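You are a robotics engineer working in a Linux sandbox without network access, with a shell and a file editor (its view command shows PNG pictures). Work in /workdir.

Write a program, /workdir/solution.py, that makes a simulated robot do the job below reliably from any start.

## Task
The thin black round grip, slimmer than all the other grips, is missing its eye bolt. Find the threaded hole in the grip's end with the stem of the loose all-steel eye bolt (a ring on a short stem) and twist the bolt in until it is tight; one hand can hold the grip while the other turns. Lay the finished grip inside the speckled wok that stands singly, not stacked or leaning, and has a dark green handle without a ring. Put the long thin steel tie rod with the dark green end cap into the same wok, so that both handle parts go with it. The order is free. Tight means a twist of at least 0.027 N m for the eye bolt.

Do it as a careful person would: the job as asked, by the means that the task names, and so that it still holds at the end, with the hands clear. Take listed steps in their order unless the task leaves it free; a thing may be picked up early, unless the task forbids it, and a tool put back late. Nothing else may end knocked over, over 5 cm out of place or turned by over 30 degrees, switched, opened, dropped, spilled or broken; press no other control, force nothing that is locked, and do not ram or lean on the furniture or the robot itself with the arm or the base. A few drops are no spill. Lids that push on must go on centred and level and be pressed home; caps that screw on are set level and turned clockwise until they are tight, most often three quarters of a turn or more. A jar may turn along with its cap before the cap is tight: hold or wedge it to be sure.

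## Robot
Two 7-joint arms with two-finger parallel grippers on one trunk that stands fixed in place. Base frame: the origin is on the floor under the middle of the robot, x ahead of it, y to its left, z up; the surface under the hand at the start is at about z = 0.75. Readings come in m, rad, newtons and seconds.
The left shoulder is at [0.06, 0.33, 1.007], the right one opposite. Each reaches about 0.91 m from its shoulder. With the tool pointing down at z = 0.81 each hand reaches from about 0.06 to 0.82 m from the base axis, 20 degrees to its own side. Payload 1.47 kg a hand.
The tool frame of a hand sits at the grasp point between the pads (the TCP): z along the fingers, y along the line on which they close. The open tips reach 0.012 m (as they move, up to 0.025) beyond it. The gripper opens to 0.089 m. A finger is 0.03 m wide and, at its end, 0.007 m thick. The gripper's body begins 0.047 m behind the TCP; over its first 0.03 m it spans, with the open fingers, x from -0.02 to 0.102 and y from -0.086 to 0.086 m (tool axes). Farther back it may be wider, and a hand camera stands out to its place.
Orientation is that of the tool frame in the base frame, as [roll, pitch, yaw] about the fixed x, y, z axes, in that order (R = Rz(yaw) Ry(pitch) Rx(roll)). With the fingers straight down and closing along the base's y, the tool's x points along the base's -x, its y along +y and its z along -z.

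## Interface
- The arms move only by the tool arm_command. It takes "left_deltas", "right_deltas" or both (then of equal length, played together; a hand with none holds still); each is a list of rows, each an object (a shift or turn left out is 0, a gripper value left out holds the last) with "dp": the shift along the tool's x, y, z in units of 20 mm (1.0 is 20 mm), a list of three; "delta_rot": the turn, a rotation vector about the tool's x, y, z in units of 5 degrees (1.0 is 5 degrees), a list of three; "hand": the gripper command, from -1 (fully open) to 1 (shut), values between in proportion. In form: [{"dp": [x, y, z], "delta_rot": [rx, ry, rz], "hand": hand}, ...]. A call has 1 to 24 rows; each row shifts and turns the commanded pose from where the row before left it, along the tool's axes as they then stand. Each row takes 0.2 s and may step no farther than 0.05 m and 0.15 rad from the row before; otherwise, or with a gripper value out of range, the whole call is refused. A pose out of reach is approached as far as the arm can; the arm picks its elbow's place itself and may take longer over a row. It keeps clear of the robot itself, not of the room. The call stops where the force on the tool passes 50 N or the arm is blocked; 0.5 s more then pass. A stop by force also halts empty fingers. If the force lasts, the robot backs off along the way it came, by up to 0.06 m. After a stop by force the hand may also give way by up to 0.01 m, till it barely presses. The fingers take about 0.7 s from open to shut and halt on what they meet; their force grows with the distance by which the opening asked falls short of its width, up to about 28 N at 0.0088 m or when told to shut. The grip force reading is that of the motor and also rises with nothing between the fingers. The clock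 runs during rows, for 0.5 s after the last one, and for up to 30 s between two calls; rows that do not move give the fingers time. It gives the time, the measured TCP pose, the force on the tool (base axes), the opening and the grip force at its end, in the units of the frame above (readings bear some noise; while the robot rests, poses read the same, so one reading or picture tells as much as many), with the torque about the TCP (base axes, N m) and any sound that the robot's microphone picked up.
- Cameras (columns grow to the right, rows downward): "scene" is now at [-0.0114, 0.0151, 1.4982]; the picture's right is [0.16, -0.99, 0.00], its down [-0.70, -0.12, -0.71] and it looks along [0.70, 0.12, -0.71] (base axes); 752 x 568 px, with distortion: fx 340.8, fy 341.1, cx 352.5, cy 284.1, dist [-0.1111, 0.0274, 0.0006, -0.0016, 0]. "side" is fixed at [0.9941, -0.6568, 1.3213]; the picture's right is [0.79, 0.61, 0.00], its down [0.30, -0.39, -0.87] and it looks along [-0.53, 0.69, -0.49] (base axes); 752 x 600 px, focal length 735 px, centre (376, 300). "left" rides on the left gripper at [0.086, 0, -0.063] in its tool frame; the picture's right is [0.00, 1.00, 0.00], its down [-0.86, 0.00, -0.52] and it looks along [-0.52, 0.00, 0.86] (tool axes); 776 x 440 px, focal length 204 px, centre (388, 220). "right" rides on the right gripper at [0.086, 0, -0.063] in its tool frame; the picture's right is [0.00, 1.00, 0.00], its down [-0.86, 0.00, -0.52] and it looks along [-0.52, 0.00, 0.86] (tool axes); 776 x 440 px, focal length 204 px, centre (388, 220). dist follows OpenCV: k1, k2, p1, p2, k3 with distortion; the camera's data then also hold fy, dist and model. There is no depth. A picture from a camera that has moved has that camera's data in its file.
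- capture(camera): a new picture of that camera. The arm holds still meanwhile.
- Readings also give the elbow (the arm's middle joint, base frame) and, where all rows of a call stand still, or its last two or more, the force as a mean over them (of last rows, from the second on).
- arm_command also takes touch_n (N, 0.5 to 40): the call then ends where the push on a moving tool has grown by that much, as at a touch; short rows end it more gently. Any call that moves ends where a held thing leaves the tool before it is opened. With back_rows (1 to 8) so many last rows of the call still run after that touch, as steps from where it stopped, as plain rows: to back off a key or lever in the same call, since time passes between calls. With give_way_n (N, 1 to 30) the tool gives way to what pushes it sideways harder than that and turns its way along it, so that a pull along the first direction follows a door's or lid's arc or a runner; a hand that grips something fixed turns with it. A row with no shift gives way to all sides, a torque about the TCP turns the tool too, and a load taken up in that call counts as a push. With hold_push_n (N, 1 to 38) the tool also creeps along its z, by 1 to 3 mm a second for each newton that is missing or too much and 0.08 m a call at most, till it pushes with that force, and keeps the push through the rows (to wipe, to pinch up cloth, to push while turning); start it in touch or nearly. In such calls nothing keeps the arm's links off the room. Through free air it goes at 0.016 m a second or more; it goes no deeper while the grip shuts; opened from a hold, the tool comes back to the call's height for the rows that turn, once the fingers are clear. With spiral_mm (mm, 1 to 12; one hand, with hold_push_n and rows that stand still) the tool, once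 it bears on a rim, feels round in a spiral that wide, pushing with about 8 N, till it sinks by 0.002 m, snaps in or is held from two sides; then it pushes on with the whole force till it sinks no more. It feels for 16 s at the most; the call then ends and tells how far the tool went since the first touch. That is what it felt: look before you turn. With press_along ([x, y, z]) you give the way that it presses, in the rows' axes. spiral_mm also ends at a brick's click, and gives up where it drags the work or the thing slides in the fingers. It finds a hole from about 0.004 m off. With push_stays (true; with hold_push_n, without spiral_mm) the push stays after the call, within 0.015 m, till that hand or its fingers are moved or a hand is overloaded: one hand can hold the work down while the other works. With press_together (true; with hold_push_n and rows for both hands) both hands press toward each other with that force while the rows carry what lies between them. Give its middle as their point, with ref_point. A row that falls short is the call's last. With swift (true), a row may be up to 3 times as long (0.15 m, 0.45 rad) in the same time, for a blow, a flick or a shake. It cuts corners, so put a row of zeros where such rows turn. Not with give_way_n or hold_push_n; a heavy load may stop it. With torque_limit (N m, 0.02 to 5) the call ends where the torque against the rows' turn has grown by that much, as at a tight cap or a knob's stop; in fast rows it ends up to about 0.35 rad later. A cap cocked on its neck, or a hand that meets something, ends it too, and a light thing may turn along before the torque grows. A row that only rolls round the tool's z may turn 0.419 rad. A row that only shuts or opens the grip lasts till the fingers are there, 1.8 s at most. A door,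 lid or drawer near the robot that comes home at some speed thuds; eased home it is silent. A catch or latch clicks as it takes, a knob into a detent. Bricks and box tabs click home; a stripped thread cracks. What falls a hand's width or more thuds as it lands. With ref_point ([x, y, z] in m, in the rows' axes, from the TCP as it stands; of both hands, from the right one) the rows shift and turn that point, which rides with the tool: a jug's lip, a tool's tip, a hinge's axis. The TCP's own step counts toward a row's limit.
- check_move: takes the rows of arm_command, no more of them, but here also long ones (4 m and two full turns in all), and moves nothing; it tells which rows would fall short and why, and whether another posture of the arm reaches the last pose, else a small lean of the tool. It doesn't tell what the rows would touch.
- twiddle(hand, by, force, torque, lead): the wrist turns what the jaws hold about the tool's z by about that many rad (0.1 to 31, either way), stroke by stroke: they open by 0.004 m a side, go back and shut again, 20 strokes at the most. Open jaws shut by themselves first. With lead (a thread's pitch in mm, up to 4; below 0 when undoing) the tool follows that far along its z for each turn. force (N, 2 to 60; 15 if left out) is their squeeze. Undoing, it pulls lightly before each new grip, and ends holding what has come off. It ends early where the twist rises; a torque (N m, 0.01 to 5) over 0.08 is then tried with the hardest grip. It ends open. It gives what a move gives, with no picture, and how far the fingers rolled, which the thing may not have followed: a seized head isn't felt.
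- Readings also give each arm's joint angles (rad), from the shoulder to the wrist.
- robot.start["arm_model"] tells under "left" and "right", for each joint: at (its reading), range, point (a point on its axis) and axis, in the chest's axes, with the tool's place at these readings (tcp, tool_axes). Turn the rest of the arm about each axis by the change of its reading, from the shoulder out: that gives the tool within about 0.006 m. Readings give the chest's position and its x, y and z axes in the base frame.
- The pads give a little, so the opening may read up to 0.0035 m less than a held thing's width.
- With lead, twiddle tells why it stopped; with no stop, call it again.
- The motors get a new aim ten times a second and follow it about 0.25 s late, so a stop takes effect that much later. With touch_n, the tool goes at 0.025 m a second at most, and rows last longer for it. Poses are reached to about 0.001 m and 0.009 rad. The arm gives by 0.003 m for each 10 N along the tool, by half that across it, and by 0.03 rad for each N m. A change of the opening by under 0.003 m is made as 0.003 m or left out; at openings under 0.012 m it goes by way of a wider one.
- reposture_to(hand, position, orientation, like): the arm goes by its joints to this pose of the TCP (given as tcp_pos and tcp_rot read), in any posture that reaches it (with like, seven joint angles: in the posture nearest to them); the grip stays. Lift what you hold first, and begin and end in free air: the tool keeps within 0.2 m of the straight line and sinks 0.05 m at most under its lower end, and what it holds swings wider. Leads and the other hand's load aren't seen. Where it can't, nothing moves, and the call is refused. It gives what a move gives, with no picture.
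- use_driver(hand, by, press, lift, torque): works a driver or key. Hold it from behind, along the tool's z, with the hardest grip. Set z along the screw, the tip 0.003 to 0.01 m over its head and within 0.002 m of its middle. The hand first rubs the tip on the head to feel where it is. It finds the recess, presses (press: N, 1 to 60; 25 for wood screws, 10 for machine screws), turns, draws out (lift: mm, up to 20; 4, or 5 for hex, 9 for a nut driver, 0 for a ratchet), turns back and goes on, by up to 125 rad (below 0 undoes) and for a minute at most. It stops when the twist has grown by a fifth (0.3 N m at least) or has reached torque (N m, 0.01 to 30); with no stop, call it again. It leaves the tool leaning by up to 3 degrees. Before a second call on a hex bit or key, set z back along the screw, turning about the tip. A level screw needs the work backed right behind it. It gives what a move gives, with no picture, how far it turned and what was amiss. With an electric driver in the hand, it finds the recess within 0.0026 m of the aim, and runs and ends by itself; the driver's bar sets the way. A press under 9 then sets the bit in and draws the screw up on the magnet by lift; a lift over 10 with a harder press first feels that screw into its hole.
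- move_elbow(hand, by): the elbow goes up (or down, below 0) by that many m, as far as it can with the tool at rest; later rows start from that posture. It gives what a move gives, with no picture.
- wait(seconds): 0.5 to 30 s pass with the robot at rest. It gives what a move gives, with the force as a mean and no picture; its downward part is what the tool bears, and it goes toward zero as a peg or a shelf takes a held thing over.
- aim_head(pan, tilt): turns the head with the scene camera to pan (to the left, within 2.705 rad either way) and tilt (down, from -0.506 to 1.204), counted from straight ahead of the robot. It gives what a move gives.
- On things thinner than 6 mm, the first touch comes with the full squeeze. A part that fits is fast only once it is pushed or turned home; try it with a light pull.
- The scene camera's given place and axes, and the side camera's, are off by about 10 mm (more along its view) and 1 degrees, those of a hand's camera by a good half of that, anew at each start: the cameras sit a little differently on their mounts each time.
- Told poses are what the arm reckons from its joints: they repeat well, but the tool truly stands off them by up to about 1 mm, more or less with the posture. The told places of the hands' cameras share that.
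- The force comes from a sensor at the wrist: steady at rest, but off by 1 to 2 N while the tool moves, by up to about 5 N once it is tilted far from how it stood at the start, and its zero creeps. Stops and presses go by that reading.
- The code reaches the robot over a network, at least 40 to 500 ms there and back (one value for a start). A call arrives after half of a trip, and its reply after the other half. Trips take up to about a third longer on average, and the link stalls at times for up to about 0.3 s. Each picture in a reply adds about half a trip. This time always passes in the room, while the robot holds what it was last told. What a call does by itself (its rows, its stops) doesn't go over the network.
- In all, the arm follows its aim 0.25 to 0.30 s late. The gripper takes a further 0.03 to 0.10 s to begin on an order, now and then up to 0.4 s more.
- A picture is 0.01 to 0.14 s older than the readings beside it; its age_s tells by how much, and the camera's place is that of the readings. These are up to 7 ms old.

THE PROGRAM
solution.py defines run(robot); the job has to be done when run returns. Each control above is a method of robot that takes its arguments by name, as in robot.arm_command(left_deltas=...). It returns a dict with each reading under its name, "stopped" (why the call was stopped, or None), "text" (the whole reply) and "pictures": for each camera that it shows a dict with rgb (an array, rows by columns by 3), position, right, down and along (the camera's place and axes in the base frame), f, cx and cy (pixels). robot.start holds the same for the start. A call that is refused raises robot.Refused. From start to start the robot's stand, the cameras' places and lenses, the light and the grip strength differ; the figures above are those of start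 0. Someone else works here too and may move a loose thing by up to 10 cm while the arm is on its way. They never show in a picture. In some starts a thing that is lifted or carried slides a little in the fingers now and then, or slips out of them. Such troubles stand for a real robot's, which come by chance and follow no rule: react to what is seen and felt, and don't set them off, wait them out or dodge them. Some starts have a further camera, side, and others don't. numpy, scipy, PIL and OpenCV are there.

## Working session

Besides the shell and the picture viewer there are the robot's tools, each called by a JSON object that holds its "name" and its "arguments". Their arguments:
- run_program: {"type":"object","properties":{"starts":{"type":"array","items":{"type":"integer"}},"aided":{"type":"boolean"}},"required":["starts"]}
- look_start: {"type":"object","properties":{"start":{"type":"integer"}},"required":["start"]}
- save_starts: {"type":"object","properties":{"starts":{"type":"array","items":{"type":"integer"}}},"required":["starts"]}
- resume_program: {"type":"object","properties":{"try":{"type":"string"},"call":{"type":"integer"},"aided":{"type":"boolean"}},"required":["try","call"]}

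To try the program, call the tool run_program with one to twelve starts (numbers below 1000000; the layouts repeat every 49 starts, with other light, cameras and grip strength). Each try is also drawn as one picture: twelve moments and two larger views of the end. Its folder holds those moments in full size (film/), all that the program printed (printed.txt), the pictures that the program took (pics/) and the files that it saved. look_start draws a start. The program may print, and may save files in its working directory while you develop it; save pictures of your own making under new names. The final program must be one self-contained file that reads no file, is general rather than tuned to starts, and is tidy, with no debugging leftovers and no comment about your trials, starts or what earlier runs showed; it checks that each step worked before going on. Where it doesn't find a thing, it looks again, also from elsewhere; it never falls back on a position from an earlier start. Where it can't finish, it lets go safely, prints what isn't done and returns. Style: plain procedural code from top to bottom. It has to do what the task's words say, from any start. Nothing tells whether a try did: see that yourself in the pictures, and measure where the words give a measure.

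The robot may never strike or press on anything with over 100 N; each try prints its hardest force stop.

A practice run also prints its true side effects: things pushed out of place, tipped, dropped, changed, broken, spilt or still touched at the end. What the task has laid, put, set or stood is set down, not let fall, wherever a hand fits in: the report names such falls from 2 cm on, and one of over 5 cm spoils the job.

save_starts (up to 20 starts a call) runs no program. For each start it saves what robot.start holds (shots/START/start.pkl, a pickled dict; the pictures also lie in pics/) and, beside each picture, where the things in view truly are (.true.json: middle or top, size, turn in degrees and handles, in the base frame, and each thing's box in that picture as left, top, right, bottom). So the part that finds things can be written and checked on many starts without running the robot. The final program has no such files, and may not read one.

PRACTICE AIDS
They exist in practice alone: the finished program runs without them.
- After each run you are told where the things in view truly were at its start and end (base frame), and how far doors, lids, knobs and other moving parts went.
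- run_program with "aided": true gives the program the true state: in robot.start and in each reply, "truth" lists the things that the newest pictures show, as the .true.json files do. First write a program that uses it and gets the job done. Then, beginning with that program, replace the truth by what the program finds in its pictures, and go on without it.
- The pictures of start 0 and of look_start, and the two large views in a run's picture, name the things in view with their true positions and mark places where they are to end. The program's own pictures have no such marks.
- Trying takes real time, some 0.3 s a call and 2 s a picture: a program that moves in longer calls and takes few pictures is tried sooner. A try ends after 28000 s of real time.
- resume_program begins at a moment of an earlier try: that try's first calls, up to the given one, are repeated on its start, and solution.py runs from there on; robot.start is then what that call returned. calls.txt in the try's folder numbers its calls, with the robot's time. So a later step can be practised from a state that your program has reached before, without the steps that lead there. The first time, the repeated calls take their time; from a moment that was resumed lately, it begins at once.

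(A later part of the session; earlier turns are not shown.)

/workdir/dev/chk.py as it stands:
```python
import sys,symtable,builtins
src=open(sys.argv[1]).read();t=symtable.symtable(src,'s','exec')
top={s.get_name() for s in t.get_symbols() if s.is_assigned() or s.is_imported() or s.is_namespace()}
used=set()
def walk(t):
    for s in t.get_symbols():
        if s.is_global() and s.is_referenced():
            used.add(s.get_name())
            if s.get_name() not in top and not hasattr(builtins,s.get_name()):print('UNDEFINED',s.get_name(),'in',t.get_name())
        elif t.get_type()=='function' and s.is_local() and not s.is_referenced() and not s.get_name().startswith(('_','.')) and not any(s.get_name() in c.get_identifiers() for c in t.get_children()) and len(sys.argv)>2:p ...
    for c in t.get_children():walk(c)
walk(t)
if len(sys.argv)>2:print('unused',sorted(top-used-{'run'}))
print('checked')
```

```bash
cd /workdir && cat dev/main.py && cat dev/tail.py && ls runs | tail -5
```

```text
"""Screws the loose eye bolt into the thin grip and lays the tie rod and the grip into the single speckled wok.

The left hand looks, picks and carries. It passes the eye bolt to the right hand, stem down, and holds the grip upright
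while the right hand feels for the hole and turns the bolt in. Lengths are in metres, those of drawings in millimetres.
"""
import cv2
import numpy as np
from scipy.spatial.transform import Rotation

TABLE = 0.75
WOK_RADIUS, WOK_RIM = 0.157, TABLE + 0.088
UP = np.array([0.0, 0.0, 1.0])
FULL_OPENING = 0.089
FINGERTIP = np.array([0.0135, 0.049, 0.012])
WOOD, STEEL, BLACK, GREEN = (155, 143, 118), (205, 205, 205), (50, 50, 54), (45, 85, 85)

# Each thing is drawn from above, along the axis from its ring or blunt end to its thin end. On that axis the hand
# looks from "look" and grasps at "hold", and "middle" is half way along it.
THINGS = {
    'tie rod': dict(frame=(-48, 100, 22), rings=[-29], bars=[(-15, 19, 14, GREEN), (19, 99, 1.8, STEEL)],
                    height=0.014, weights=(1, 4), pitch=0.002, least=0.7,
                    look=0.06, hold=0.002, middle=0.027, opening=0.048, clearance=0.004, width=0.028, berth=0.02),
    'eye bolt': dict(frame=(-22, 34, 22), rings=[0], bars=[(13, 28, 1.8, STEEL)],
                     height=0.003, weights=(0, 1), pitch=0.0015, least=0.58,
                     look=0.02, hold=0.009, middle=0.006, opening=0.041, clearance=0.0, width=0.029, berth=-0.03),
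    'grip': dict(frame=(-82, 86, 20), rings=[], bars=[(-74, 60, 11, BLACK), (60, 77, 6.5, BLACK)],
                 height=0.011, weights=(1, 0), pitch=0.003, least=0.75,
                 look=0.03, hold=-0.031, middle=-0.016, opening=0.043, clearance=0.003, width=0.022, berth=0.08),
}

# The left hand works level, with its x up; the right hand points down and closes along the left hand's z.
LEVEL_YAW = np.radians(-100)
TURNING_YAW = LEVEL_YAW - np.pi / 2
RING_IN_LEFT = np.array([0.009, 0.0, 0.0225])
AXIS_DEPTH, HOLE_HEIGHT, STEM_REACH = 0.0155, 0.044, 0.0455
WIRE = 0.0046
TIGHT = 0.12

NOW = {}
KNOWN = {}
HELD = {}
SIDE = {'left': 1, 'right': -1}


class Trouble(Exception):
    """A step did not work."""


# ---------------------------------------------------------------------------------------------------------- moving

def heading(angle):
    return np.array([np.cos(angle), np.sin(angle), 0.0])


def wrap(angle):
    return (angle + np.pi) % (2 * np.pi) - np.pi


def at_height(point, height):
    return np.array([point[0], point[1], height])


def pointing_down(yaw):
    return np.c_[heading(yaw), heading(yaw - np.pi / 2), -UP]


def pose(hand):
    return np.array(NOW[hand + '_tcp_pos']), Rotation.from_euler('xyz', NOW[hand + '_tcp_rot']).as_matrix()


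def from_shoulder(hand, point):
    """The level distance and the bearing of a point from that hand's shoulder."""
    ahead, aside = point[0] - 0.06, point[1] - 0.33 * SIDE[hand]
    return np.hypot(ahead, aside), np.arctan2(aside, ahead)


def command(robot, hand, rows, **options):
    """Plays the rows and tells whether all of them ran."""
    for first in range(0, len(rows), 24):
        NOW.update(robot.arm_command(**{hand + '_deltas': rows[first:first + 24]}, **options))
        if NOW['stopped']:
            return False
    return True


def glide(robot, hand, target, axes=None, step=0.04, **options):
    position, present = pose(hand)
    turn = np.zeros(3) if axes is None else Rotation.from_matrix(present.T @ axes).as_rotvec()
    count = int(max(np.linalg.norm(target - position) / step, np.linalg.norm(turn) / 0.14)) + 1
    rows = []
    for done in range(count):
        frame = present @ Rotation.from_rotvec(turn * done / count).as_matrix()
        rows.append({'dp': (frame.T @ (target - position) / count / 0.02).tolist(),
                     'delta_rot': (np.degrees(turn) / count / 5).tolist()})
    return command(robot, hand, rows, **options)


def move(robot, hand, target, axes=None, step=0.04, within=0.01):
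    for _ in range(3):
        if not glide(robot, hand, target, axes, step):
            raise Trouble('the %s hand was stopped on its way' % hand)
        if np.linalg.norm(pose(hand)[0] - target) < within:
            return
    if np.linalg.norm(pose(hand)[0] - target) > max(within, 0.004):
        raise Trouble('the %s hand cannot reach its aim' % hand)


def travel(robot, hand, target, yaw=None, within=0.01):
    """Goes to the target pointing down, turning the way round that the wrist allows."""
    position, present = pose(hand)
    side, bearing = SIDE[hand], from_shoulder(hand, target)[1]
    if yaw is None:
        yaw = np.pi + side * max(0, side * bearing + 0.4)
    start = np.arctan2(present[1, 1], present[0, 1]) + np.pi / 2
    if present[2, 2] > -0.7:
        move(robot, hand, position, pointing_down(start))
    wrist = NOW[hand + '_joint angles'][6] - side * (bearing - from_shoulder(hand, position)[1])
    turn = side * (wrap(wrist + side * (yaw - start)) - wrist)
    legs = int(abs(turn) / 2.5) + 1
    for leg in range(1, legs):
        move(robot, hand, position + (target - position) * leg / legs, pointing_down(start + turn * leg / legs))
    move(robot, hand, target, pointing_down(yaw), within=within)


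def park(robot, hand):
    travel(robot, hand, np.array([0.32, 0.48 * SIDE[hand], TABLE + 0.27]))


def make_room(robot, y):
    """Takes the right hand aside, low over the table, if the left one could not work at y otherwise."""
    if pose('right')[0][1] > y - 0.19:
        travel(robot, 'right', np.array([KNOWN['wok'][0] - 0.34, y - 0.22, TABLE + 0.11]))


def shift(robot, hand, by, step=0.015):
    move(robot, hand, pose(hand)[0] + by, step=step)


def touch_down(robot, hand, lowest, step=0.003):
    """Lowers the hand gently and tells whether it met something."""
    return not glide(robot, hand, at_height(pose(hand)[0], lowest), step=step, touch_n=1.5)


def jaws(robot, hand, opening):
    command(robot, hand, [{'hand': 1 - 2 * opening / FULL_OPENING}])


def release(robot, hand, opening):
    HELD.pop(hand, None)
    jaws(robot, hand, opening)


def holds(hand):
    return hand in HELD and NOW[hand + '_grip_width'] > 0.002


def check_hold(hand, width, slack=0.003):
    if abs(NOW[hand + '_grip_width'] - width) > slack:
        raise Trouble('the %s hand has no good hold of the %s' % (hand, HELD[hand]))


def clasp(robot, hand, name, width, slack=0.003):
    if width < 0.008:
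        jaws(robot, hand, 0.008)
    jaws(robot, hand, 0)
    HELD[hand] = name
    check_hold(hand, width, slack)


# ---------------------------------------------------------------------------------------------------------- seeing

def find_fingertip(grey, side):
    outline = np.array([[-6, 0], [6, 0], [7, 2], [9.5, 3], [13, 17], [-16.5, 17]]) * [-side, 1] + [18, 7]
    shape = cv2.fillPoly(np.ones((96, 144), np.float32), [np.int32(outline * 4)], 0)
    left, top = grey.shape[1] // 2 + side * 100 - 60, grey.shape[0] // 2 + 5
    window = cv2.resize(grey[top:top + 100, left:left + 120], None, fx=4, fy=4, interpolation=cv2.INTER_CUBIC)
    _, score, _, corner = cv2.minMaxLoc(cv2.matchTemplate(window, cv2.GaussianBlur(shape, (0, 0), 3), cv2.TM_CCOEFF_NORMED))
    return score, np.array(corner) / 4 + [left + 18, top + 7]


def calibrate(robot, hand):
    """Works out how a hand's camera sits on its mount from where it sees the open fingertips."""
    jaws(robot, hand, FULL_OPENING)
    brightest = 0
    for count, (x, y) in enumerate([(0.31, -0.02), (0.33, 0.06), (0.29, 0.14), (0.36, 0.1), (0.27, 0.0)]):
        travel(robot, hand, np.array([x, y * SIDE[hand], TABLE + 0.17]))
        picture = robot.capture(camera=hand)['pictures'][hand]
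        brightest = np.maximum(brightest, np.float32(picture['rgb']).mean(axis=2))
        (first_score, first), (second_score, second) = find_fingertip(brightest, -1), find_fingertip(brightest, 1)
        if count and min(first_score, second_score) > 0.85:
            break
    else:
        raise Trouble('the %s camera does not show the fingertips clearly' % hand)
    depth = picture['f'] * 2 * FINGERTIP[1] / np.linalg.norm(second - first)
    seen = np.append(((first + second) / 2 - [picture['cx'], picture['cy']]) / picture['f'], 1) * depth
    position, axes = pose(hand)
    told = np.array([picture['right'], picture['down'], picture['along']])
    roll = Rotation.from_rotvec(UP * np.arctan2(*(second - first)[::-1])).as_matrix()
    KNOWN[hand + ' mount'] = roll, told @ (position + axes @ (FINGERTIP * [1, 0, 1]) - picture['position']) - roll.T @ seen


def look(robot, hand='left'):
    picture = robot.capture(camera=hand)['pictures'][hand]
    told = np.array([picture['right'], picture['down'], picture['along']])
    roll, offset = KNOWN[hand + ' mount']
    lens = np.array([[picture['f'], 0, picture['cx'] - 0.5], [0, picture['f'], picture['cy'] - 0.5], [0, 0, 1]])
    return {'rgb': np.float32(picture['rgb']), 'position': picture['position'] + told.T @ offset, 'lens': lens @ roll @ told}


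def flat_view(view, corner, across, down, size):
    """The picture laid on a plane: its pixel (column, row) shows the point corner + column * across + row * down."""
    warp = view['lens'] @ np.c_[across, down, corner - view['position']]
    return cv2.warpPerspective(view['rgb'], warp, size, flags=cv2.INTER_LINEAR | cv2.WARP_INVERSE_MAP, borderValue=WOOD)


def drawing(thing, pitch):
    back, front, side = thing['frame']
    columns, rows = round((front - back) / pitch / 1000), round(2 * side / pitch / 1000)
    x, y = np.meshgrid(back + (np.arange(4 * columns) - 1.5) * pitch * 250, (np.arange(4 * rows) - 1.5) * pitch * 250 - side)
    image = np.full(x.shape + (3,), WOOD, np.float32)
    for start, end, half_width, colour in thing['bars']:
        image[(x > start) & (x < end) & (abs(y) < half_width)] = colour
    for middle in thing['rings']:
        image[abs(np.hypot(x - middle, y) - 12.5) < 1.8] = STEEL
    return cv2.GaussianBlur(cv2.resize(image, (columns, rows), interpolation=cv2.INTER_AREA), (0, 0), 0.7)


def marks(image, thing, pitch):
    """What a thing is known by: dark bodies and the thin bright lines of steel."""
    light = np.log(cv2.GaussianBlur(image, (0, 0), max(0.4, 0.0007 / pitch)) + 10)
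    width = 2 * round(0.004 / pitch) + 1
    lines = cv2.morphologyEx(light[..., 2], cv2.MORPH_TOPHAT, cv2.getStructuringElement(cv2.MORPH_ELLIPSE, (width, width)))
    return np.dstack([light[..., 0] * thing['weights'][0], np.minimum(lines, 0.2) * thing['weights'][1]])


def best_match(view, thing, middle, reach, angles, pitch):
    """The score, place and heading that fit the thing best on the free table before the wok."""
    template = marks(drawing(thing, pitch), thing, pitch)
    back, _, side = np.array(thing['frame']) / 1000
    steps = pitch * np.arange(-round(reach / pitch), round(reach / pitch) + 1)
    size = (len(steps) + template.shape[1] - 1, len(steps) + template.shape[0] - 1)
    middle = at_height(middle, TABLE + thing['height'])
    best = (-1, middle, 0)
    for angle in angles:
        along, across = heading(angle), heading(angle + np.pi / 2)
        corner = middle + along * (steps[0] + back) + across * (steps[0] - side)
        flat = flat_view(view, corner, along * pitch, across * pitch, size)
        scores = cv2.matchTemplate(marks(flat, thing, pitch), template, cv2.TM_CCOEFF_NORMED)
        ahead = middle[0] + steps * along[0] + steps[:, None] * across[0]
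        scores[(ahead < 0.18) | (ahead > KNOWN['wok'][0] - 0.15)] = -1
        _, score, _, (column, row) = cv2.minMaxLoc(scores)
        if score > best[0]:
            best = (score, middle + steps[column] * along + steps[row] * across, angle)
    return best


def locate(view, name, middle, reach):
    thing = THINGS[name]
    _, place, _ = best_match(view, thing, middle, reach, np.radians(np.arange(0, 360, 10)), thing['pitch'])
    _, place, angle = best_match(view, thing, place, 0.015, np.radians(np.arange(0, 360, 3)), 0.001)
    score, place, angle = best_match(view, thing, place, 0.002, angle + np.radians(np.arange(-6, 6.1, 0.5)), 0.0005)
    return (place, angle) if score > thing['least'] else None


def locate_wok(view, middle, reach, least):
    """Only a wok that stands singly has a whole, level rim at one wok's height above the table."""
    pitch = 0.002
    margin, count = round(WOK_RADIUS / pitch) + 2, 2 * round(reach / pitch)
    corner = at_height(np.array(middle) - reach, WOK_RIM)
    flat = flat_view(view, corner - [margin * pitch, margin * pitch, 0], [pitch, 0, 0], [0, pitch, 0], (count + 2 * margin,) * 2)
    light = np.log(cv2.GaussianBlur(flat.mean(axis=2), (0, 0), 0.7) + 10)
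    scores = np.zeros((count, count))
    for angle in np.radians(np.arange(0, 360, 4)):
        rim, inside = (np.int32(np.round(heading(angle) * radius / pitch)) + margin for radius in (WOK_RADIUS, WOK_RADIUS - 0.006))
        rise = light[rim[1]:, rim[0]:][:count, :count] - light[inside[1]:, inside[0]:][:count, :count]
        scores += np.clip(rise / 0.25, -1, 1) / 90
    _, score, _, (column, row) = cv2.minMaxLoc(scores)
    return corner + [column * pitch, row * pitch, 0] if score > least else None


def wok_contents(view, wok):
    """The line along which something coloured already lies in the wok: its offset from the middle and its heading."""
    pitch, half = 0.002, 50
    flat = flat_view(view, at_height(wok - half * pitch, TABLE + 0.016), [pitch, 0, 0], [0, pitch, 0], (2 * half, 2 * half))
    rows, columns = np.nonzero(np.ptp(flat, axis=2) > np.maximum(45, 0.45 * flat.max(axis=2)))
    points = (np.c_[columns, rows] - half) * pitch
    points = points[np.linalg.norm(points, axis=1) < half * pitch]
    if len(points) < 50:
        return 0.03, -np.pi / 2
    along = np.linalg.eigh(np.cov(points.T))[1][:, 1]
    yaw = np.arctan2(-abs(along[1]), -along[0] * np.sign(along[1]))
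    return points.mean(axis=0) @ heading(yaw + np.pi / 2)[:2], yaw


def find_wok(robot):
    leaning = Rotation.from_rotvec([0, -0.26, 0]).as_matrix() @ pointing_down(np.pi)
    for x, y in [(0.56, 0.1), (0.55, 0.22), (0.5, -0.02), (0.46, 0.1)]:
        move(robot, 'left', np.array([x, y, TABLE + 0.35]), leaning)
        view = look(robot)
        wok = locate_wok(view, (0.7, 0.05), 0.4, 0.75)
        if wok is not None:
            KNOWN['wok'], KNOWN['contents'] = wok, wok_contents(view, wok)
            return
    raise Trouble('no wok that stands singly is to be seen')


def search(robot, name):
    for lookout in [(0.39, 0.0, 0.28), (0.36, -0.22, 0.24), (0.36, 0.18, 0.2), (0.46, -0.08, 0.2), (0.3, -0.08, 0.2)]:
        make_room(robot, lookout[1])
        travel(robot, 'left', np.array(lookout) + TABLE * UP)
        found = locate(look(robot), name, lookout, 0.45)
        if found:
            return found
    raise Trouble('the %s is not to be seen on the table' % name)


# ------------------------------------------------------------------------------------------------ picking and laying

def approach(robot, hand, name, place, angle):
    """Brings the hand just over the thing, looking anew at each stop, and gives its place and heading."""
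    thing = THINGS[name]
    close = False
    for _ in range(8):
        offset, height = (thing['hold'], 0.06) if close else (thing['look'], 0.13)
        target = at_height(place + heading(angle) * offset, TABLE + height)
        if hand == 'left':
            make_room(robot, target[1])
        travel(robot, hand, target, angle + np.pi)
        found = locate(look(robot, hand), name, place, 0.12)
        if found:
            steady = np.linalg.norm(found[0] - place) < (0.007 if close else 0.02) and abs(wrap(found[1] - angle)) < 0.2
            if steady and close:
                return found
            (place, angle), close = found, steady
        elif close:
            close = False
        else:
            break
    raise Trouble('the %s is not where it was seen' % name)


def grasp(robot, hand, name, found):
    thing = THINGS[name]
    jaws(robot, hand, 0.06)
    place, angle = approach(robot, hand, name, *found)
    jaws(robot, hand, thing['opening'])
    travel(robot, hand, at_height(place + heading(angle) * thing['hold'], TABLE + 0.055), angle + np.pi, within=0.001)
    if not touch_down(robot, hand, TABLE + 0.015, step=0.002) or pose(hand)[0][2] > TABLE + 0.028:
        KNOWN['crowded'] = name
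        raise Trouble('the fingers did not get down beside the %s' % name)
    if thing['clearance']:
        shift(robot, hand, UP * thing['clearance'])
    clasp(robot, hand, name, thing['width'])
    shift(robot, hand, UP * 0.04, step=0.01)
    check_hold(hand, thing['width'])


def set_down(robot, hand):
    """Lays what the hand holds on that thing's own place on the table."""
    thing = THINGS[HELD[hand]]
    berth = at_height(KNOWN['wok'] + [thing['hold'] - thing['middle'] - 0.33, thing['berth'], 0], TABLE + 0.09)
    travel(robot, hand, berth, np.pi)
    touch_down(robot, hand, TABLE + 0.02)
    release(robot, hand, thing['opening'])
    shift(robot, hand, UP * 0.08)


def pick(robot, name):
    """Takes the thing into the left hand; the right one first fetches it if it lies too far off."""
    found = search(robot, name)
    if from_shoulder('left', found[0])[0] > 0.675:
        park(robot, 'left')
        if holds('right'):
            set_down(robot, 'right')
        if 'right mount' not in KNOWN:
            calibrate(robot, 'right')
        grasp(robot, 'right', name, found)
        set_down(robot, 'right')
        park(robot, 'right')
        found = search(robot, name)
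    grasp(robot, 'left', name, found)


def place_in_wok(name, gap):
    """The tool's pose over the wok, beside what lies in it, leaning outward as far as the reach demands."""
    thing = THINGS[name]
    offset, yaw = KNOWN['contents']
    target = KNOWN['wok'] + heading(yaw + np.pi / 2) * (offset - gap) + heading(yaw) * (thing['middle'] - thing['hold'])
    lean = np.clip((from_shoulder('left', target)[0] - 0.695) / 0.24, 0, 0.5)
    return target + UP * 0.047, Rotation.from_rotvec(heading(yaw) * lean).as_matrix() @ pointing_down(yaw)


def lay_in_wok(robot, name, gap):
    width = THINGS[name]['width']
    travel(robot, 'left', KNOWN['wok'] + [-0.26, -0.03, 0.047], KNOWN['contents'][1])
    move(robot, 'left', *place_in_wok(name, gap))
    wok = locate_wok(look(robot), KNOWN['wok'], 0.12, 0.55)
    if wok is not None:
        KNOWN['wok'] = wok
    over, axes = place_in_wok(name, gap)
    if np.linalg.norm(over - pose('left')[0]) > 0.015:
        move(robot, 'left', over, axes)
    move(robot, 'left', at_height(over, WOK_RIM - 0.008), axes, step=0.02)
    touched = touch_down(robot, 'left', TABLE + 0.02)
    check_hold('left', width)
    if not touched or pose('left')[0][2] > WOK_RIM - 0.02:
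        raise Trouble('the %s did not come to rest in the wok' % name)
    release(robot, 'left', width + 0.008)
    move(robot, 'left', over + UP * 0.02, axes, step=0.02)


# --------------------------------------------------------------------------------------------------- fitting the bolt

def hold_level(robot):
    """Brings the left hand over the middle of the table and turns it so that its load stands upright."""
    spot = np.array([KNOWN['wok'][0] - 0.32, -0.02, TABLE + 0.125])
    travel(robot, 'left', spot, np.pi)
    move(robot, 'left', spot, np.c_[UP, np.cross(heading(LEVEL_YAW), UP), heading(LEVEL_YAW)], within=0.002)
    check_hold('left', THINGS[HELD['left']]['width'])
    return pose('left')


def bring_right(robot, target):
    travel(robot, 'right', target + [0, -0.06, 0.02], TURNING_YAW)
    travel(robot, 'right', target, TURNING_YAW, within=0.0008)


def hand_over_bolt(robot):
    """Passes the bolt by its ring to the right hand and notes that hand's offset from the left with the stem in line."""
    left, axes = hold_level(robot)
    ring = left + axes @ RING_IN_LEFT
    jaws(robot, 'right', 0.025)
    bring_right(robot, ring + UP * 0.048)
    if not touch_down(robot, 'right', ring[2] + 0.026, step=0.002):
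        raise Trouble('the right hand did not meet the left fingers')
    shift(robot, 'right', UP * 0.001)
    clasp(robot, 'right', 'eye bolt', WIRE, 0.001)

    # The left fingers clamp the stem, which straightens it, while the right ones take a deeper hold.
    release(robot, 'left', 0.04)
    shift(robot, 'right', UP * 0.025 + axes[:, 2] * (AXIS_DEPTH - RING_IN_LEFT[2]))
    check_hold('right', WIRE, 0.001)
    clasp(robot, 'left', 'eye bolt', WIRE, 0.0015)
    release(robot, 'right', 0.02)
    shift(robot, 'right', UP * -0.014)
    clasp(robot, 'right', 'eye bolt', WIRE, 0.001)
    KNOWN['in line'] = pose('right')[0] - pose('left')[0]
    release(robot, 'left', 0.06)
    shift(robot, 'right', UP * 0.025)


def turn_right(robot, angle, degrees_a_row, **options):
    count = int(abs(np.degrees(angle)) / degrees_a_row) + 1
    return command(robot, 'right', [{'delta_rot': [0, 0, np.degrees(angle) / count / 5]}] * count, **options)


def start_thread(robot, over):
    """Feels the stem into the hole, turns it under a light push and pulls to learn whether the thread has caught."""
    for spiral in (4, 7):
        travel(robot, 'right', over, TURNING_YAW, within=0.0008)
        check_hold('right', WIRE, 0.001)
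        weight = NOW['right_force'][2]
        if not touch_down(robot, 'right', over[2] - 0.036, step=0.002):
            break
        command(robot, 'right', [{}] * 2, hold_push_n=6, spiral_mm=spiral)
        turn_right(robot, np.pi, 12, hold_push_n=4)
        depth = pose('right')[0][2]
        for _ in range(12):
            shift(robot, 'right', UP * 0.0015)
            if NOW['right_force'][2] < weight - 1.5:
                KNOWN['threaded'] = True
                return
            if pose('right')[0][2] > depth + 0.005:
                break
        move(robot, 'right', at_height(pose('right')[0], over[2]))
    del KNOWN['in line']
    raise Trouble('the thread did not catch')


def snug_up(robot, idle_twist):
    """Turns on in small steps and tells whether the bolt resists as a tight one does."""
    for _ in range(8):
        command(robot, 'right', [{'delta_rot': [0, 0, 0.6]}, {}, {}])
        if NOW['right_ft_torque'][2] > idle_twist + TIGHT:
            return True
    return False


def screw_in(robot, height):
    """Turns the bolt by half turns, centring the hand on the bolt by the side force of each."""
    first_force = None
    for _ in range(20):
        last_force = np.array(NOW['right_force'])
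        release(robot, 'right', 0.044)
        idle_force, idle_twist = np.array(NOW['right_force']), NOW['right_ft_torque'][2]
        mean_force = ((idle_force if first_force is None else first_force) + last_force) / 2 - idle_force
        move(robot, 'right', at_height(pose('right')[0] + np.clip(mean_force / 1400, -0.002, 0.002), height))
        if NOW['right_joint angles'][6] > 0.3:
            turn_right(robot, -np.pi, 22)
        clasp(robot, 'right', 'eye bolt', WIRE, 0.004)
        check_hold('left', THINGS['grip']['width'])
        first_force = np.array(NOW['right_force'])
        if not turn_right(robot, 1.0 - NOW['right_joint angles'][6], 8, torque_limit=0.06) and snug_up(robot, idle_twist):
            return
    raise Trouble('the bolt does not get tight')


# ------------------------------------------------------------------------------------------------------------ the job

def get_ready(robot):
    park(robot, 'right')
    calibrate(robot, 'left')
    find_wok(robot)


def put_tie_rod(robot):
    pick(robot, 'tie rod')
    lay_in_wok(robot, 'tie rod', 0.044)


def fit_bolt(robot):
    if not holds('right') and 'threaded' not in KNOWN:
        if KNOWN.pop('crowded', None) == 'eye bolt':
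            pick(robot, 'grip')
            set_down(robot, 'left')
        pick(robot, 'eye bolt')
        hand_over_bolt(robot)
    pick(robot, 'grip')
    left, _ = hold_level(robot)
    over = at_height(left + KNOWN['in line'], left[2] + HOLE_HEIGHT + STEM_REACH + 0.02)
    if 'threaded' in KNOWN:
        jaws(robot, 'right', 0.044)
        bring_right(robot, over + UP * 0.015)
    elif holds('right'):
        bring_right(robot, over)
        start_thread(robot, over)
    else:
        raise Trouble('the right hand no longer has the eye bolt')
    screw_in(robot, over[2] - 0.03)
    release(robot, 'right', 0.044)
    shift(robot, 'right', UP * 0.05)
    park(robot, 'right')


def put_grip(robot):
    if not holds('left'):
        pick(robot, 'grip')
    lay_in_wok(robot, 'grip', 0.074)


def recover(robot):
    """Parts the hands and lays down what they hold; only a bolt that is ready for the hole stays in the right hand."""
    if np.linalg.norm(pose('right')[0] - pose('left')[0]) < 0.15:
        if holds('right') and (HELD.get('left') == 'eye bolt' or 'threaded' in KNOWN):
            release(robot, 'right', 0.044 if 'threaded' in KNOWN else 0.02)
        shift(robot, 'right', UP * 0.05)
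        make_room(robot, pose('left')[0][1])
    position = pose('left')[0]
    if position[2] < WOK_RIM + 0.03:
        move(robot, 'left', at_height(position, WOK_RIM + 0.047), step=0.02)
    if holds('left'):
        set_down(robot, 'left')
    if holds('right') and 'in line' not in KNOWN:
        park(robot, 'left')
        set_down(robot, 'right')
    if not holds('right'):
        park(robot, 'right')
        if 'threaded' not in KNOWN:
            KNOWN.pop('in line', None)


def persist(robot, step, tries):
    for count in range(tries):
        try:
            if count:
                recover(robot)
            step(robot)
            return True
        except (Trouble, robot.Refused) as trouble:
            print('Setback:', trouble)
    return False


def withdraw(robot):
    if 'threaded' not in KNOWN:
        KNOWN.pop('in line', None)
    recover(robot)
    travel(robot, 'left', np.array([0.38, 0.2, TABLE + 0.3]))


def run(robot):
    NOW.update(robot.start)
    steps = [(get_ready, 2, 'finding the wok'), (put_tie_rod, 5, 'putting the tie rod into the wok'),
             (fit_bolt, 8, 'screwing the eye bolt tight'), (put_grip, 5, 'laying the grip into the wok')]
    while steps and persist(robot, *steps[0][:2]):
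        steps.pop(0)
    persist(robot, withdraw, 2)
    print('Not done: ' + ', '.join(step[2] for step in steps) if steps else 'All done.')


import inspect, pickle, traceback
_LOG = []
class _Proxy:
    def __init__(self, robot):
        self._r = robot; self.start = robot.start; self.Refused = robot.Refused
        _LOG.append(('start', {k: v for k, v in robot.start.items() if k != 'pictures'}, robot.start.get('pictures', {})))
    def __getattr__(self, name):
        def call(**kw):
            stack = [f.function for f in inspect.stack(0)[1:] if f.filename.endswith('solution.py')]
            r = getattr(self._r, name)(**kw)
            d = {k: v for k, v in r.items() if k != 'pictures'}
            d['call'] = name; d['args'] = kw; d['stack'] = stack[::-1]; d['known'] = dict(KNOWN)
            _LOG.append((stack[2] if name == 'capture' and stack[0] == 'look' and stack[1] == 'x' else stack[1] if stack[0] == 'look' else stack[0], d, r.get('pictures', {})))
            return r
        return call
_run = run
def run(robot):
    try:
        _run(_Proxy(robot))
    except Exception as e:
        print('EXC', repr(e)[:200], [f.name for f in traceback.extract_tb(e.__traceback__)][1:])
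    finally:
        pickle.dump(_LOG, open('log.pkl', 'wb'))
015_start1
016_start11
016_start12
016_start13
016_start15
```

```bash
cd /workdir && cat dev/main.py dev/tail.py > solution.py && python3 dev/chk.py solution.py; cat dev/tr.py; cat dev/lv.py
```

```text
checked
exec(open('/workdir/dev/v0.py').read())
np.set_printoptions(precision=1,suppress=True,linewidth=250)
def inhand(r):
    out=''
    if 'truth' not in r or 'time' not in r:return out
    for h in('left','right'):
        p=np.array(r[h+'_tcp_pos']);R=Ro.from_euler('xyz',r[h+'_tcp_rot']).as_matrix()
        for n,s in(('eye bolt','bolt'),('thin round grip','grip'),('tie rod end cap','cap')):
            for t in things(r,n):
                d=R.T@(np.array(t['centre'])-p)*1e3
                if abs(d[1])<8 and np.linalg.norm(d)<65 and r[h+'_grip_width']<0.035:out+=' %s/%s %s y%s t%s'%(s,h[0],' '.join('%.1f'%x for x in d),t.get('yaw',''),t.get('tilt',''))
    return out
def line(i,r):
    if 'time' not in r:return '%3d %s capture'%(i,'>'.join(r['stack'][1:]))
    a=r.get('args',{});h='left' if 'left_deltas' in a else 'right'
    ex=[l[:70] for l in r['text'].split('\n') if not l.startswith(('left_','right_','left j','right j','chest','head','time','stopped'))]
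    return '%3d %5.1f %s %s %s F%s Tz%.2f w%.1f q%.2f%s %s %s'%(i,r['time'],'>'.join(x[:9] for x in r.get('stack',['',''])[1:] if x not in('command','glide','_run')),h[0],' '.join('%.1f'%(x*1e3) for x in r[h+'_tcp_pos']),np.array(r[h+'_force']),r[h+'_ft_torque'][2],r[h+'_grip_width']*1e3,r[h+'_joint angles'][6],inhand(r),(r['stopped'] or '')[11:62],ex or '')
if __name__=='__main__':
    L=load(sys.argv[1]);a,b=(list(map(int,sys.argv[2:4]))+[10**6])[:2] if len(sys.argv)>2 else (0,10**6)
    for i,(t,r,p) in enumerate(L):
        if a<=i<=b and i:print(line(i,r))
import sys,cv2,numpy as np,pickle,glob
def load(run): return pickle.load(open(f'/workdir/runs/{run}/log.pkl','rb'))
def pics(L,tag,cam='left'):
    return [(p[cam],r) for t,r,p in L if t==tag and cam in p]
def sheet(ims,cols,out='/workdir/view/a.png'):
    ims=[cv2.cvtColor(i,cv2.COLOR_GRAY2RGB) if i.ndim==2 else i for i in ims]
    H=max(i.shape[0] for i in ims);W=max(i.shape[1] for i in ims)
    ims=[cv2.copyMakeBorder(np.ascontiguousarray(i),0,H-i.shape[0]+2,0,W-i.shape[1]+2,0) for i in ims]
    while len(ims)%cols:ims.append(np.zeros_like(ims[0]))
    cv2.imwrite(out,np.vstack([np.hstack(ims[k:k+cols]) for k in range(0,len(ims),cols)])[:,:,::-1])
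def cut(i,crop,sc,label=''):
    if crop:i=i[crop[1]:crop[3],crop[0]:crop[2]]
    i=cv2.resize(i,None,fx=sc,fy=sc,interpolation=cv2.INTER_CUBIC if sc>1 else cv2.INTER_AREA)
    cv2.putText(i,label,(3,14),0,.5,(255,0,0),1);return i
if __name__=='__main__':
    # lv.py cols scale runglob tag:cam[@crop] ...
    cols,sc=int(sys.argv[1]),float(sys.argv[2]);ims=[]
    for run in sorted(sum([glob.glob('/workdir/runs/'+g) for g in sys.argv[3].split(',')],[])):
        run=run.split('/')[-1];L=load(run)
        for a in sys.argv[4:]:
            crop=None
            if '@' in a:a,c=a.split('@');crop=list(map(int,c.split(',')))
            tag,cam=(a.split(':')+['left'])[:2]
            for p,r in pics(L,tag,cam):ims.append(cut(p['rgb'],crop,sc,run+' '+tag))
    sheet(ims,cols)
```

{"name": "run_program", "arguments": {"starts": [14,16,17,18,19,20], "aided": true}}

```text
start 14: the program ran to its end; ended at 311 s after 177 calls; force stops 0; side effects: none; picture: runs/017_start14/film.png
truly, at the start (base frame, m): thin round grip middle [0.356, -0.055, 0.761], turned -90.0 degrees; wok top [0.737, 0.148, 0.753], turned -74.0 degrees; handle tie rod middle [0.442, 0.163, 0.764], turned -90.0 degrees; speckled wok middle [0.737, 0.148, 0.794], turned -74.0 degrees; tie rod end cap middle [0.415, 0.163, 0.764], slid to 0.0002 (shut 0.0, open 0.08); eye bolt middle [0.419, 0.04, 0.752], turned -90.0 degrees; wok handle middle [0.672, 0.38, 0.811], turned -74.0 degrees; eye bolt middle [0.638, -0.188, 0.796], turned -90.0 degrees; eye bolt middle [0.651, -0.139, 0.77], turned -90.0 degrees
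truly, at the end (base frame, m): thin round grip middle [0.697, 0.169, 0.769], turned 0.0 degrees; wok top [0.737, 0.148, 0.753], turned -74.0 degrees; handle tie rod middle [0.721, 0.148, 0.767], turned -8.0 degrees; speckled wok middle [0.737, 0.148, 0.794], turned -74.0 degrees; wok handle middle [0.673, 0.38, 0.811], turned -74.0 degrees; bare wok middle [0.72, -0.424, 0.849], turned 108.0 degrees; eye bolt middle [0.696, 0.084, 0.764], turned 0.0 degrees; bare wok middle [0.72, -0.424, 0.842], turned 90.0 degrees; bare wok middle [0.72, -0.424, 0.834], turned 126.0 degrees
truly, parts that move: tie rod end cap slides from 0 (shut) to 80 (open) mm: 0.2 at the start, 0.2 to 1.7 on the way, 1.5 at the end
All done.

start 16: the program ran to its end; ended at 475 s after 263 calls; force stops 0; side effects: none; picture: runs/017_start16/film.png
truly, at the start (base frame, m): thin round grip middle [0.306, -0.105, 0.761], turned -90.0 degrees; wok top [0.687, 0.098, 0.753], turned -75.0 degrees; handle tie rod middle [0.392, 0.113, 0.764], turned -90.0 degrees; speckled wok middle [0.687, 0.098, 0.794], turned -75.0 degrees; eye bolt middle [0.369, -0.01, 0.752], turned -90.0 degrees; eye bolt middle [0.588, -0.238, 0.796], turned -90.0 degrees; tie rod end cap middle [0.365, 0.113, 0.764], slid to 0.0002 (shut 0.0, open 0.08); eye bolt middle [0.601, -0.189, 0.77], turned -90.0 degrees; eye bolt middle [0.607, -0.255, 0.77], turned -90.0 degrees; eye bolt middle [0.589, -0.288, 0.77], turned -90.0 degrees; patterned rag middle [0.631, -0.072, 0.752], its own corners [[0.563, -0.086, 0.755], [0.57, -0.05, 0.753], [0.694, -0.059, 0.753], [0.688, -0.095, 0.755]], 41% lying open; thick round grip middle [0.673, -0.238, 0.796], turned -90.0 degrees; nut middle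 [0.629, 0.245, 0.815], turned 16.0 degrees; wok handle middle [0.697, -0.18, 0.793], turned -175.0 degrees; eyeless round grip middle [0.67, -0.222, 0.77], turned -90.0 degrees; wok handle middle [0.623, 0.33, 0.811], turned -74.0 degrees
truly, at the end (base frame, m): thin round grip middle [0.65, 0.115, 0.768], turned -2.0 degrees; wok top [0.687, 0.098, 0.753], turned -75.0 degrees; handle tie rod middle [0.674, 0.102, 0.767], turned -1.0 degrees; speckled wok middle [0.687, 0.098, 0.794], turned -75.0 degrees; nut middle [0.629, 0.245, 0.815], turned 16.0 degrees; wok handle middle [0.623, 0.33, 0.811], turned -74.0 degrees; bare wok middle [0.67, -0.474, 0.849], turned 108.0 degrees; bare wok middle [0.67, -0.474, 0.842], turned 90.0 degrees; bare wok middle [0.67, -0.474, 0.834], turned 126.0 degrees; bare wok middle [0.67, -0.474, 0.827], turned 108.0 degrees; bare wok middle [0.67, -0.474, 0.82], turned 90.0 degrees; bare wok middle [0.67, -0.474, 0.813], turned 126.0 degrees; eye bolt middle [0.589, -0.288, 0.77], turned -90.0 degrees; bare wok middle [0.67, -0.474, 0.806], turned 108.0 degrees; bare wok middle [0.67, -0.474, 0.798], turned 90.0 degrees; bare wok middle [0.67, -0.474, 0.791], turned 126.0 degrees
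truly, parts that move: tie rod end cap slides from 0 (shut) to 80 (open) mm: 0.2 at the start, 0.1 to 0.2 on the way, 0.2 at the end
Setback: the right hand was stopped on its way
Setback: the right hand was stopped on its way
Setback: the right hand was stopped on its way
Setback: the fingers did not get down beside the eye bolt
All done.

start 17: the program ran to its end; ended at 320 s after 171 calls; force stops 0; side effects: none; picture: runs/017_start17/film.png
truly, at the start (base frame, m): thin round grip middle [0.356, -0.105, 0.761], turned -90.0 degrees; wok top [0.737, 0.098, 0.753], turned -75.0 degrees; handle tie rod middle [0.442, 0.113, 0.764], turned -90.0 degrees; speckled wok middle [0.737, 0.098, 0.794], turned -75.0 degrees; tie rod end cap middle [0.415, 0.113, 0.764], slid to 0.0002 (shut 0.0, open 0.08); eye bolt middle [0.419, -0.01, 0.752], turned -90.0 degrees; eye bolt middle [0.638, -0.238, 0.796], turned -90.0 degrees; eye bolt middle [0.651, -0.189, 0.77], turned -90.0 degrees; eye bolt middle [0.639, -0.288, 0.77], turned -90.0 degrees; eye bolt middle [0.657, -0.255, 0.77], turned -90.0 degrees; wok handle middle [0.673, 0.329, 0.811], turned -74.0 degrees
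truly, at the end (base frame, m): thin round grip middle [0.701, 0.116, 0.768], turned -3.0 degrees; wok top [0.737, 0.098, 0.753], turned -75.0 degrees; handle tie rod middle [0.723, 0.097, 0.767], turned -4.0 degrees; speckled wok middle [0.737, 0.098, 0.794], turned -75.0 degrees; wok handle middle [0.673, 0.33, 0.811], turned -74.0 degrees; nut middle [0.711, 0.255, 0.815], turned 16.0 degrees; bare wok middle [0.72, -0.474, 0.849], turned 108.0 degrees; bare wok middle [0.72, -0.474, 0.842], turned 90.0 degrees; bare wok middle [0.72, -0.474, 0.834], turned 126.0 degrees; eye bolt middle [0.639, -0.288, 0.77], turned -90.0 degrees; bare wok middle [0.72, -0.474, 0.827], turned 108.0 degrees
truly, parts that move: tie rod end cap slides from 0 (shut) to 80 (open) mm: 0.2 at the start, 0.2 to 0.2 on the way, 0.2 at the end
All done.

start 18: the program ran to its end; ended at 350 s after 168 calls; force stops 0; side effects: none; picture: runs/017_start18/film.png
truly, at the start (base frame, m): thin round grip middle [0.356, -0.155, 0.761], turned -90.0 degrees; wok top [0.737, 0.048, 0.753], turned -74.0 degrees; handle tie rod middle [0.442, 0.063, 0.764], turned -90.0 degrees; speckled wok middle [0.737, 0.048, 0.794], turned -74.0 degrees; tie rod end cap middle [0.415, 0.063, 0.764], slid to 0.0002 (shut 0.0, open 0.08); wok handle middle [0.672, 0.28, 0.811], turned -74.0 degrees; eye bolt middle [0.419, -0.06, 0.752], turned -90.0 degrees
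truly, at the end (base frame, m): thin round grip middle [0.704, 0.066, 0.767], turned -6.0 degrees; wok top [0.737, 0.048, 0.753], turned -74.0 degrees; handle tie rod middle [0.726, 0.032, 0.767], turned 0.0 degrees; speckled wok middle [0.737, 0.048, 0.794], turned -74.0 degrees; wok handle middle [0.673, 0.28, 0.811], turned -74.0 degrees; eye bolt middle [0.639, -0.338, 0.77], turned -90.0 degrees; eye bolt middle [0.638, -0.288, 0.796], turned -90.0 degrees; bare wok middle [0.72, -0.524, 0.849], turned 108.0 degrees; bare wok middle [0.72, -0.524, 0.842], turned 90.0 degrees; bare wok middle [0.72, -0.524, 0.834], turned 126.0 degrees; bare wok middle [0.72, -0.524, 0.827], turned 108.0 degrees
truly, parts that move: tie rod end cap slides from 0 (shut) to 80 (open) mm: 0.2 at the start, 0.2 to 4.8 on the way, 4.7 at the end
All done.

start 19: the program ran to its end; ended at 366 s after 177 calls; force stops 0; side effects: grip was dropped, not set down; thin round grip was let fall 6 cm into its place; picture: runs/017_start19/film.png
truly, at the start (base frame, m): thin round grip middle [0.306, -0.155, 0.761], turned -90.0 degrees; wok top [0.687, 0.048, 0.753], turned -75.0 degrees; handle tie rod middle [0.392, 0.063, 0.764], turned -90.0 degrees; speckled wok middle [0.687, 0.048, 0.794], turned -75.0 degrees; eye bolt middle [0.588, -0.288, 0.796], turned -90.0 degrees; tie rod end cap middle [0.365, 0.063, 0.764], slid to 0.0002 (shut 0.0, open 0.08); eye bolt middle [0.601, -0.239, 0.77], turned -90.0 degrees; eye bolt middle [0.369, -0.06, 0.752], turned -90.0 degrees; eye bolt middle [0.589, -0.338, 0.77], turned -90.0 degrees; eye bolt middle [0.607, -0.305, 0.77], turned -90.0 degrees; thick round grip middle [0.673, -0.288, 0.796],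 turned -90.0 degrees; wok handle middle [0.623, 0.28, 0.811], turned -74.0 degrees; wok handle middle [0.697, -0.23, 0.793], turned -175.0 degrees; eyeless round grip middle [0.67, -0.272, 0.77], turned -90.0 degrees; wok handle middle [0.684, -0.342, 0.798], turned 3.0 degrees; patterned rag middle [0.631, -0.122, 0.752], its own corners [[0.563, -0.136, 0.755], [0.57, -0.1, 0.753], [0.694, -0.109, 0.753], [0.688, -0.145, 0.755]], 41% lying open
truly, at the end (base frame, m): thin round grip middle [0.38, -0.001, 0.761], turned -8.0 degrees; wok top [0.687, 0.048, 0.753], turned -75.0 degrees; handle tie rod middle [0.651, 0.045, 0.767], turned 3.0 degrees; speckled wok middle [0.687, 0.048, 0.794], turned -75.0 degrees; eye bolt middle [0.355, 0.017, 0.772], turned 0.0 degrees; wok handle middle [0.623, 0.28, 0.811], turned -74.0 degrees; screw middle [0.648, 0.188, 0.807], turned 15.0 degrees; screw middle [0.663, 0.198, 0.818], turned 15.0 degrees; eye bolt middle [0.589, -0.338, 0.77], turned -90.0 degrees; bare wok middle [0.67, -0.524, 0.849], turned 108.0 degrees; eye bolt middle [0.588, -0.288, 0.796], turned -90.0 degrees; bare wok middle [0.67, -0.524, 0.842], turned 90.0 degrees; bare wok middle [0.67, -0.524, 0.834], turned 126.0 degrees; bare wok middle [0.67, -0.524, 0.827], turned 108.0 degrees; bare wok middle [0.67, -0.524, 0.82], turned 90.0 degrees; bare wok middle [0.67, -0.524, 0.813], turned 126.0 degrees
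truly, parts that move: tie rod end cap slides from 0 (shut) to 80 (open) mm: 0.2 at the start, 0.2 to 0.2 on the way, 0.2 at the end
Setback: the left hand was stopped on its way
Setback: the thread did not catch
Setback: the left hand was stopped on its way
Setback: the eye bolt is not to be seen on the table
Setback: the eye bolt is not to be seen on the table
Setback: the eye bolt is not to be seen on the table
Setback: the eye bolt is not to be seen on the table
Setback: the eye bolt is not to be seen on the table
Not done: screwing the eye bolt tight, laying the grip into the wok

start 20: the program ran to its end; ended at 322 s after 169 calls; force stops 0; side effects: none; picture: runs/017_start20/film.png
truly, at the start (base frame, m): thin round grip middle [0.356, -0.055, 0.761], turned -90.0 degrees; wok top [0.737, 0.148, 0.753], turned -75.0 degrees; handle tie rod middle [0.442, 0.163, 0.764], turned -90.0 degrees; speckled wok middle [0.737, 0.148, 0.794], turned -75.0 degrees; tie rod end cap middle [0.415, 0.163, 0.764], slid to 0.0002 (shut 0.0, open 0.08); eye bolt middle [0.419, 0.04, 0.752], turned -90.0 degrees; wok handle middle [0.673, 0.379, 0.811], turned -74.0 degrees; eye bolt middle [0.638, -0.188, 0.796], turned -90.0 degrees; nut middle [0.711, 0.305, 0.815], turned 16.0 degrees; eye bolt middle [0.651, -0.139, 0.77], turned -90.0 degrees; eye bolt middle [0.657, -0.205, 0.77], turned -90.0 degrees; eye bolt middle [0.639, -0.238, 0.77], turned -90.0 degrees; patterned rag middle [0.681, -0.022, 0.752], its own corners [[0.613, -0.036, 0.755], [0.62, 0.0, 0.753], [0.744, -0.009, 0.753], [0.738, -0.045, 0.755]], 41% lying open; thick round grip middle [0.723, -0.188, 0.796], turned -90.0 degrees
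truly, at the end (base frame, m): thin round grip middle [0.701, 0.165, 0.768], turned -2.0 degrees; wok top [0.737, 0.148, 0.753], turned -75.0 degrees; handle tie rod middle [0.725, 0.146, 0.767], turned 1.0 degrees; speckled wok middle [0.737, 0.148, 0.794], turned -75.0 degrees; wok handle middle [0.673, 0.38, 0.811], turned -74.0 degrees; nut middle [0.711, 0.305, 0.815], turned 16.0 degrees; bare wok middle [0.72, -0.424, 0.849], turned 108.0 degrees; eye bolt middle [0.697, 0.08, 0.765], turned -2.0 degrees; bare wok middle [0.72, -0.424, 0.842], turned 90.0 degrees; bare wok middle [0.72, -0.424, 0.834], turned 126.0 degrees
truly, parts that move: tie rod end cap slides from 0 (shut) to 80 (open) mm: 0.2 at the start, -0 to 0.2 on the way, -0 at the end
All done.
```

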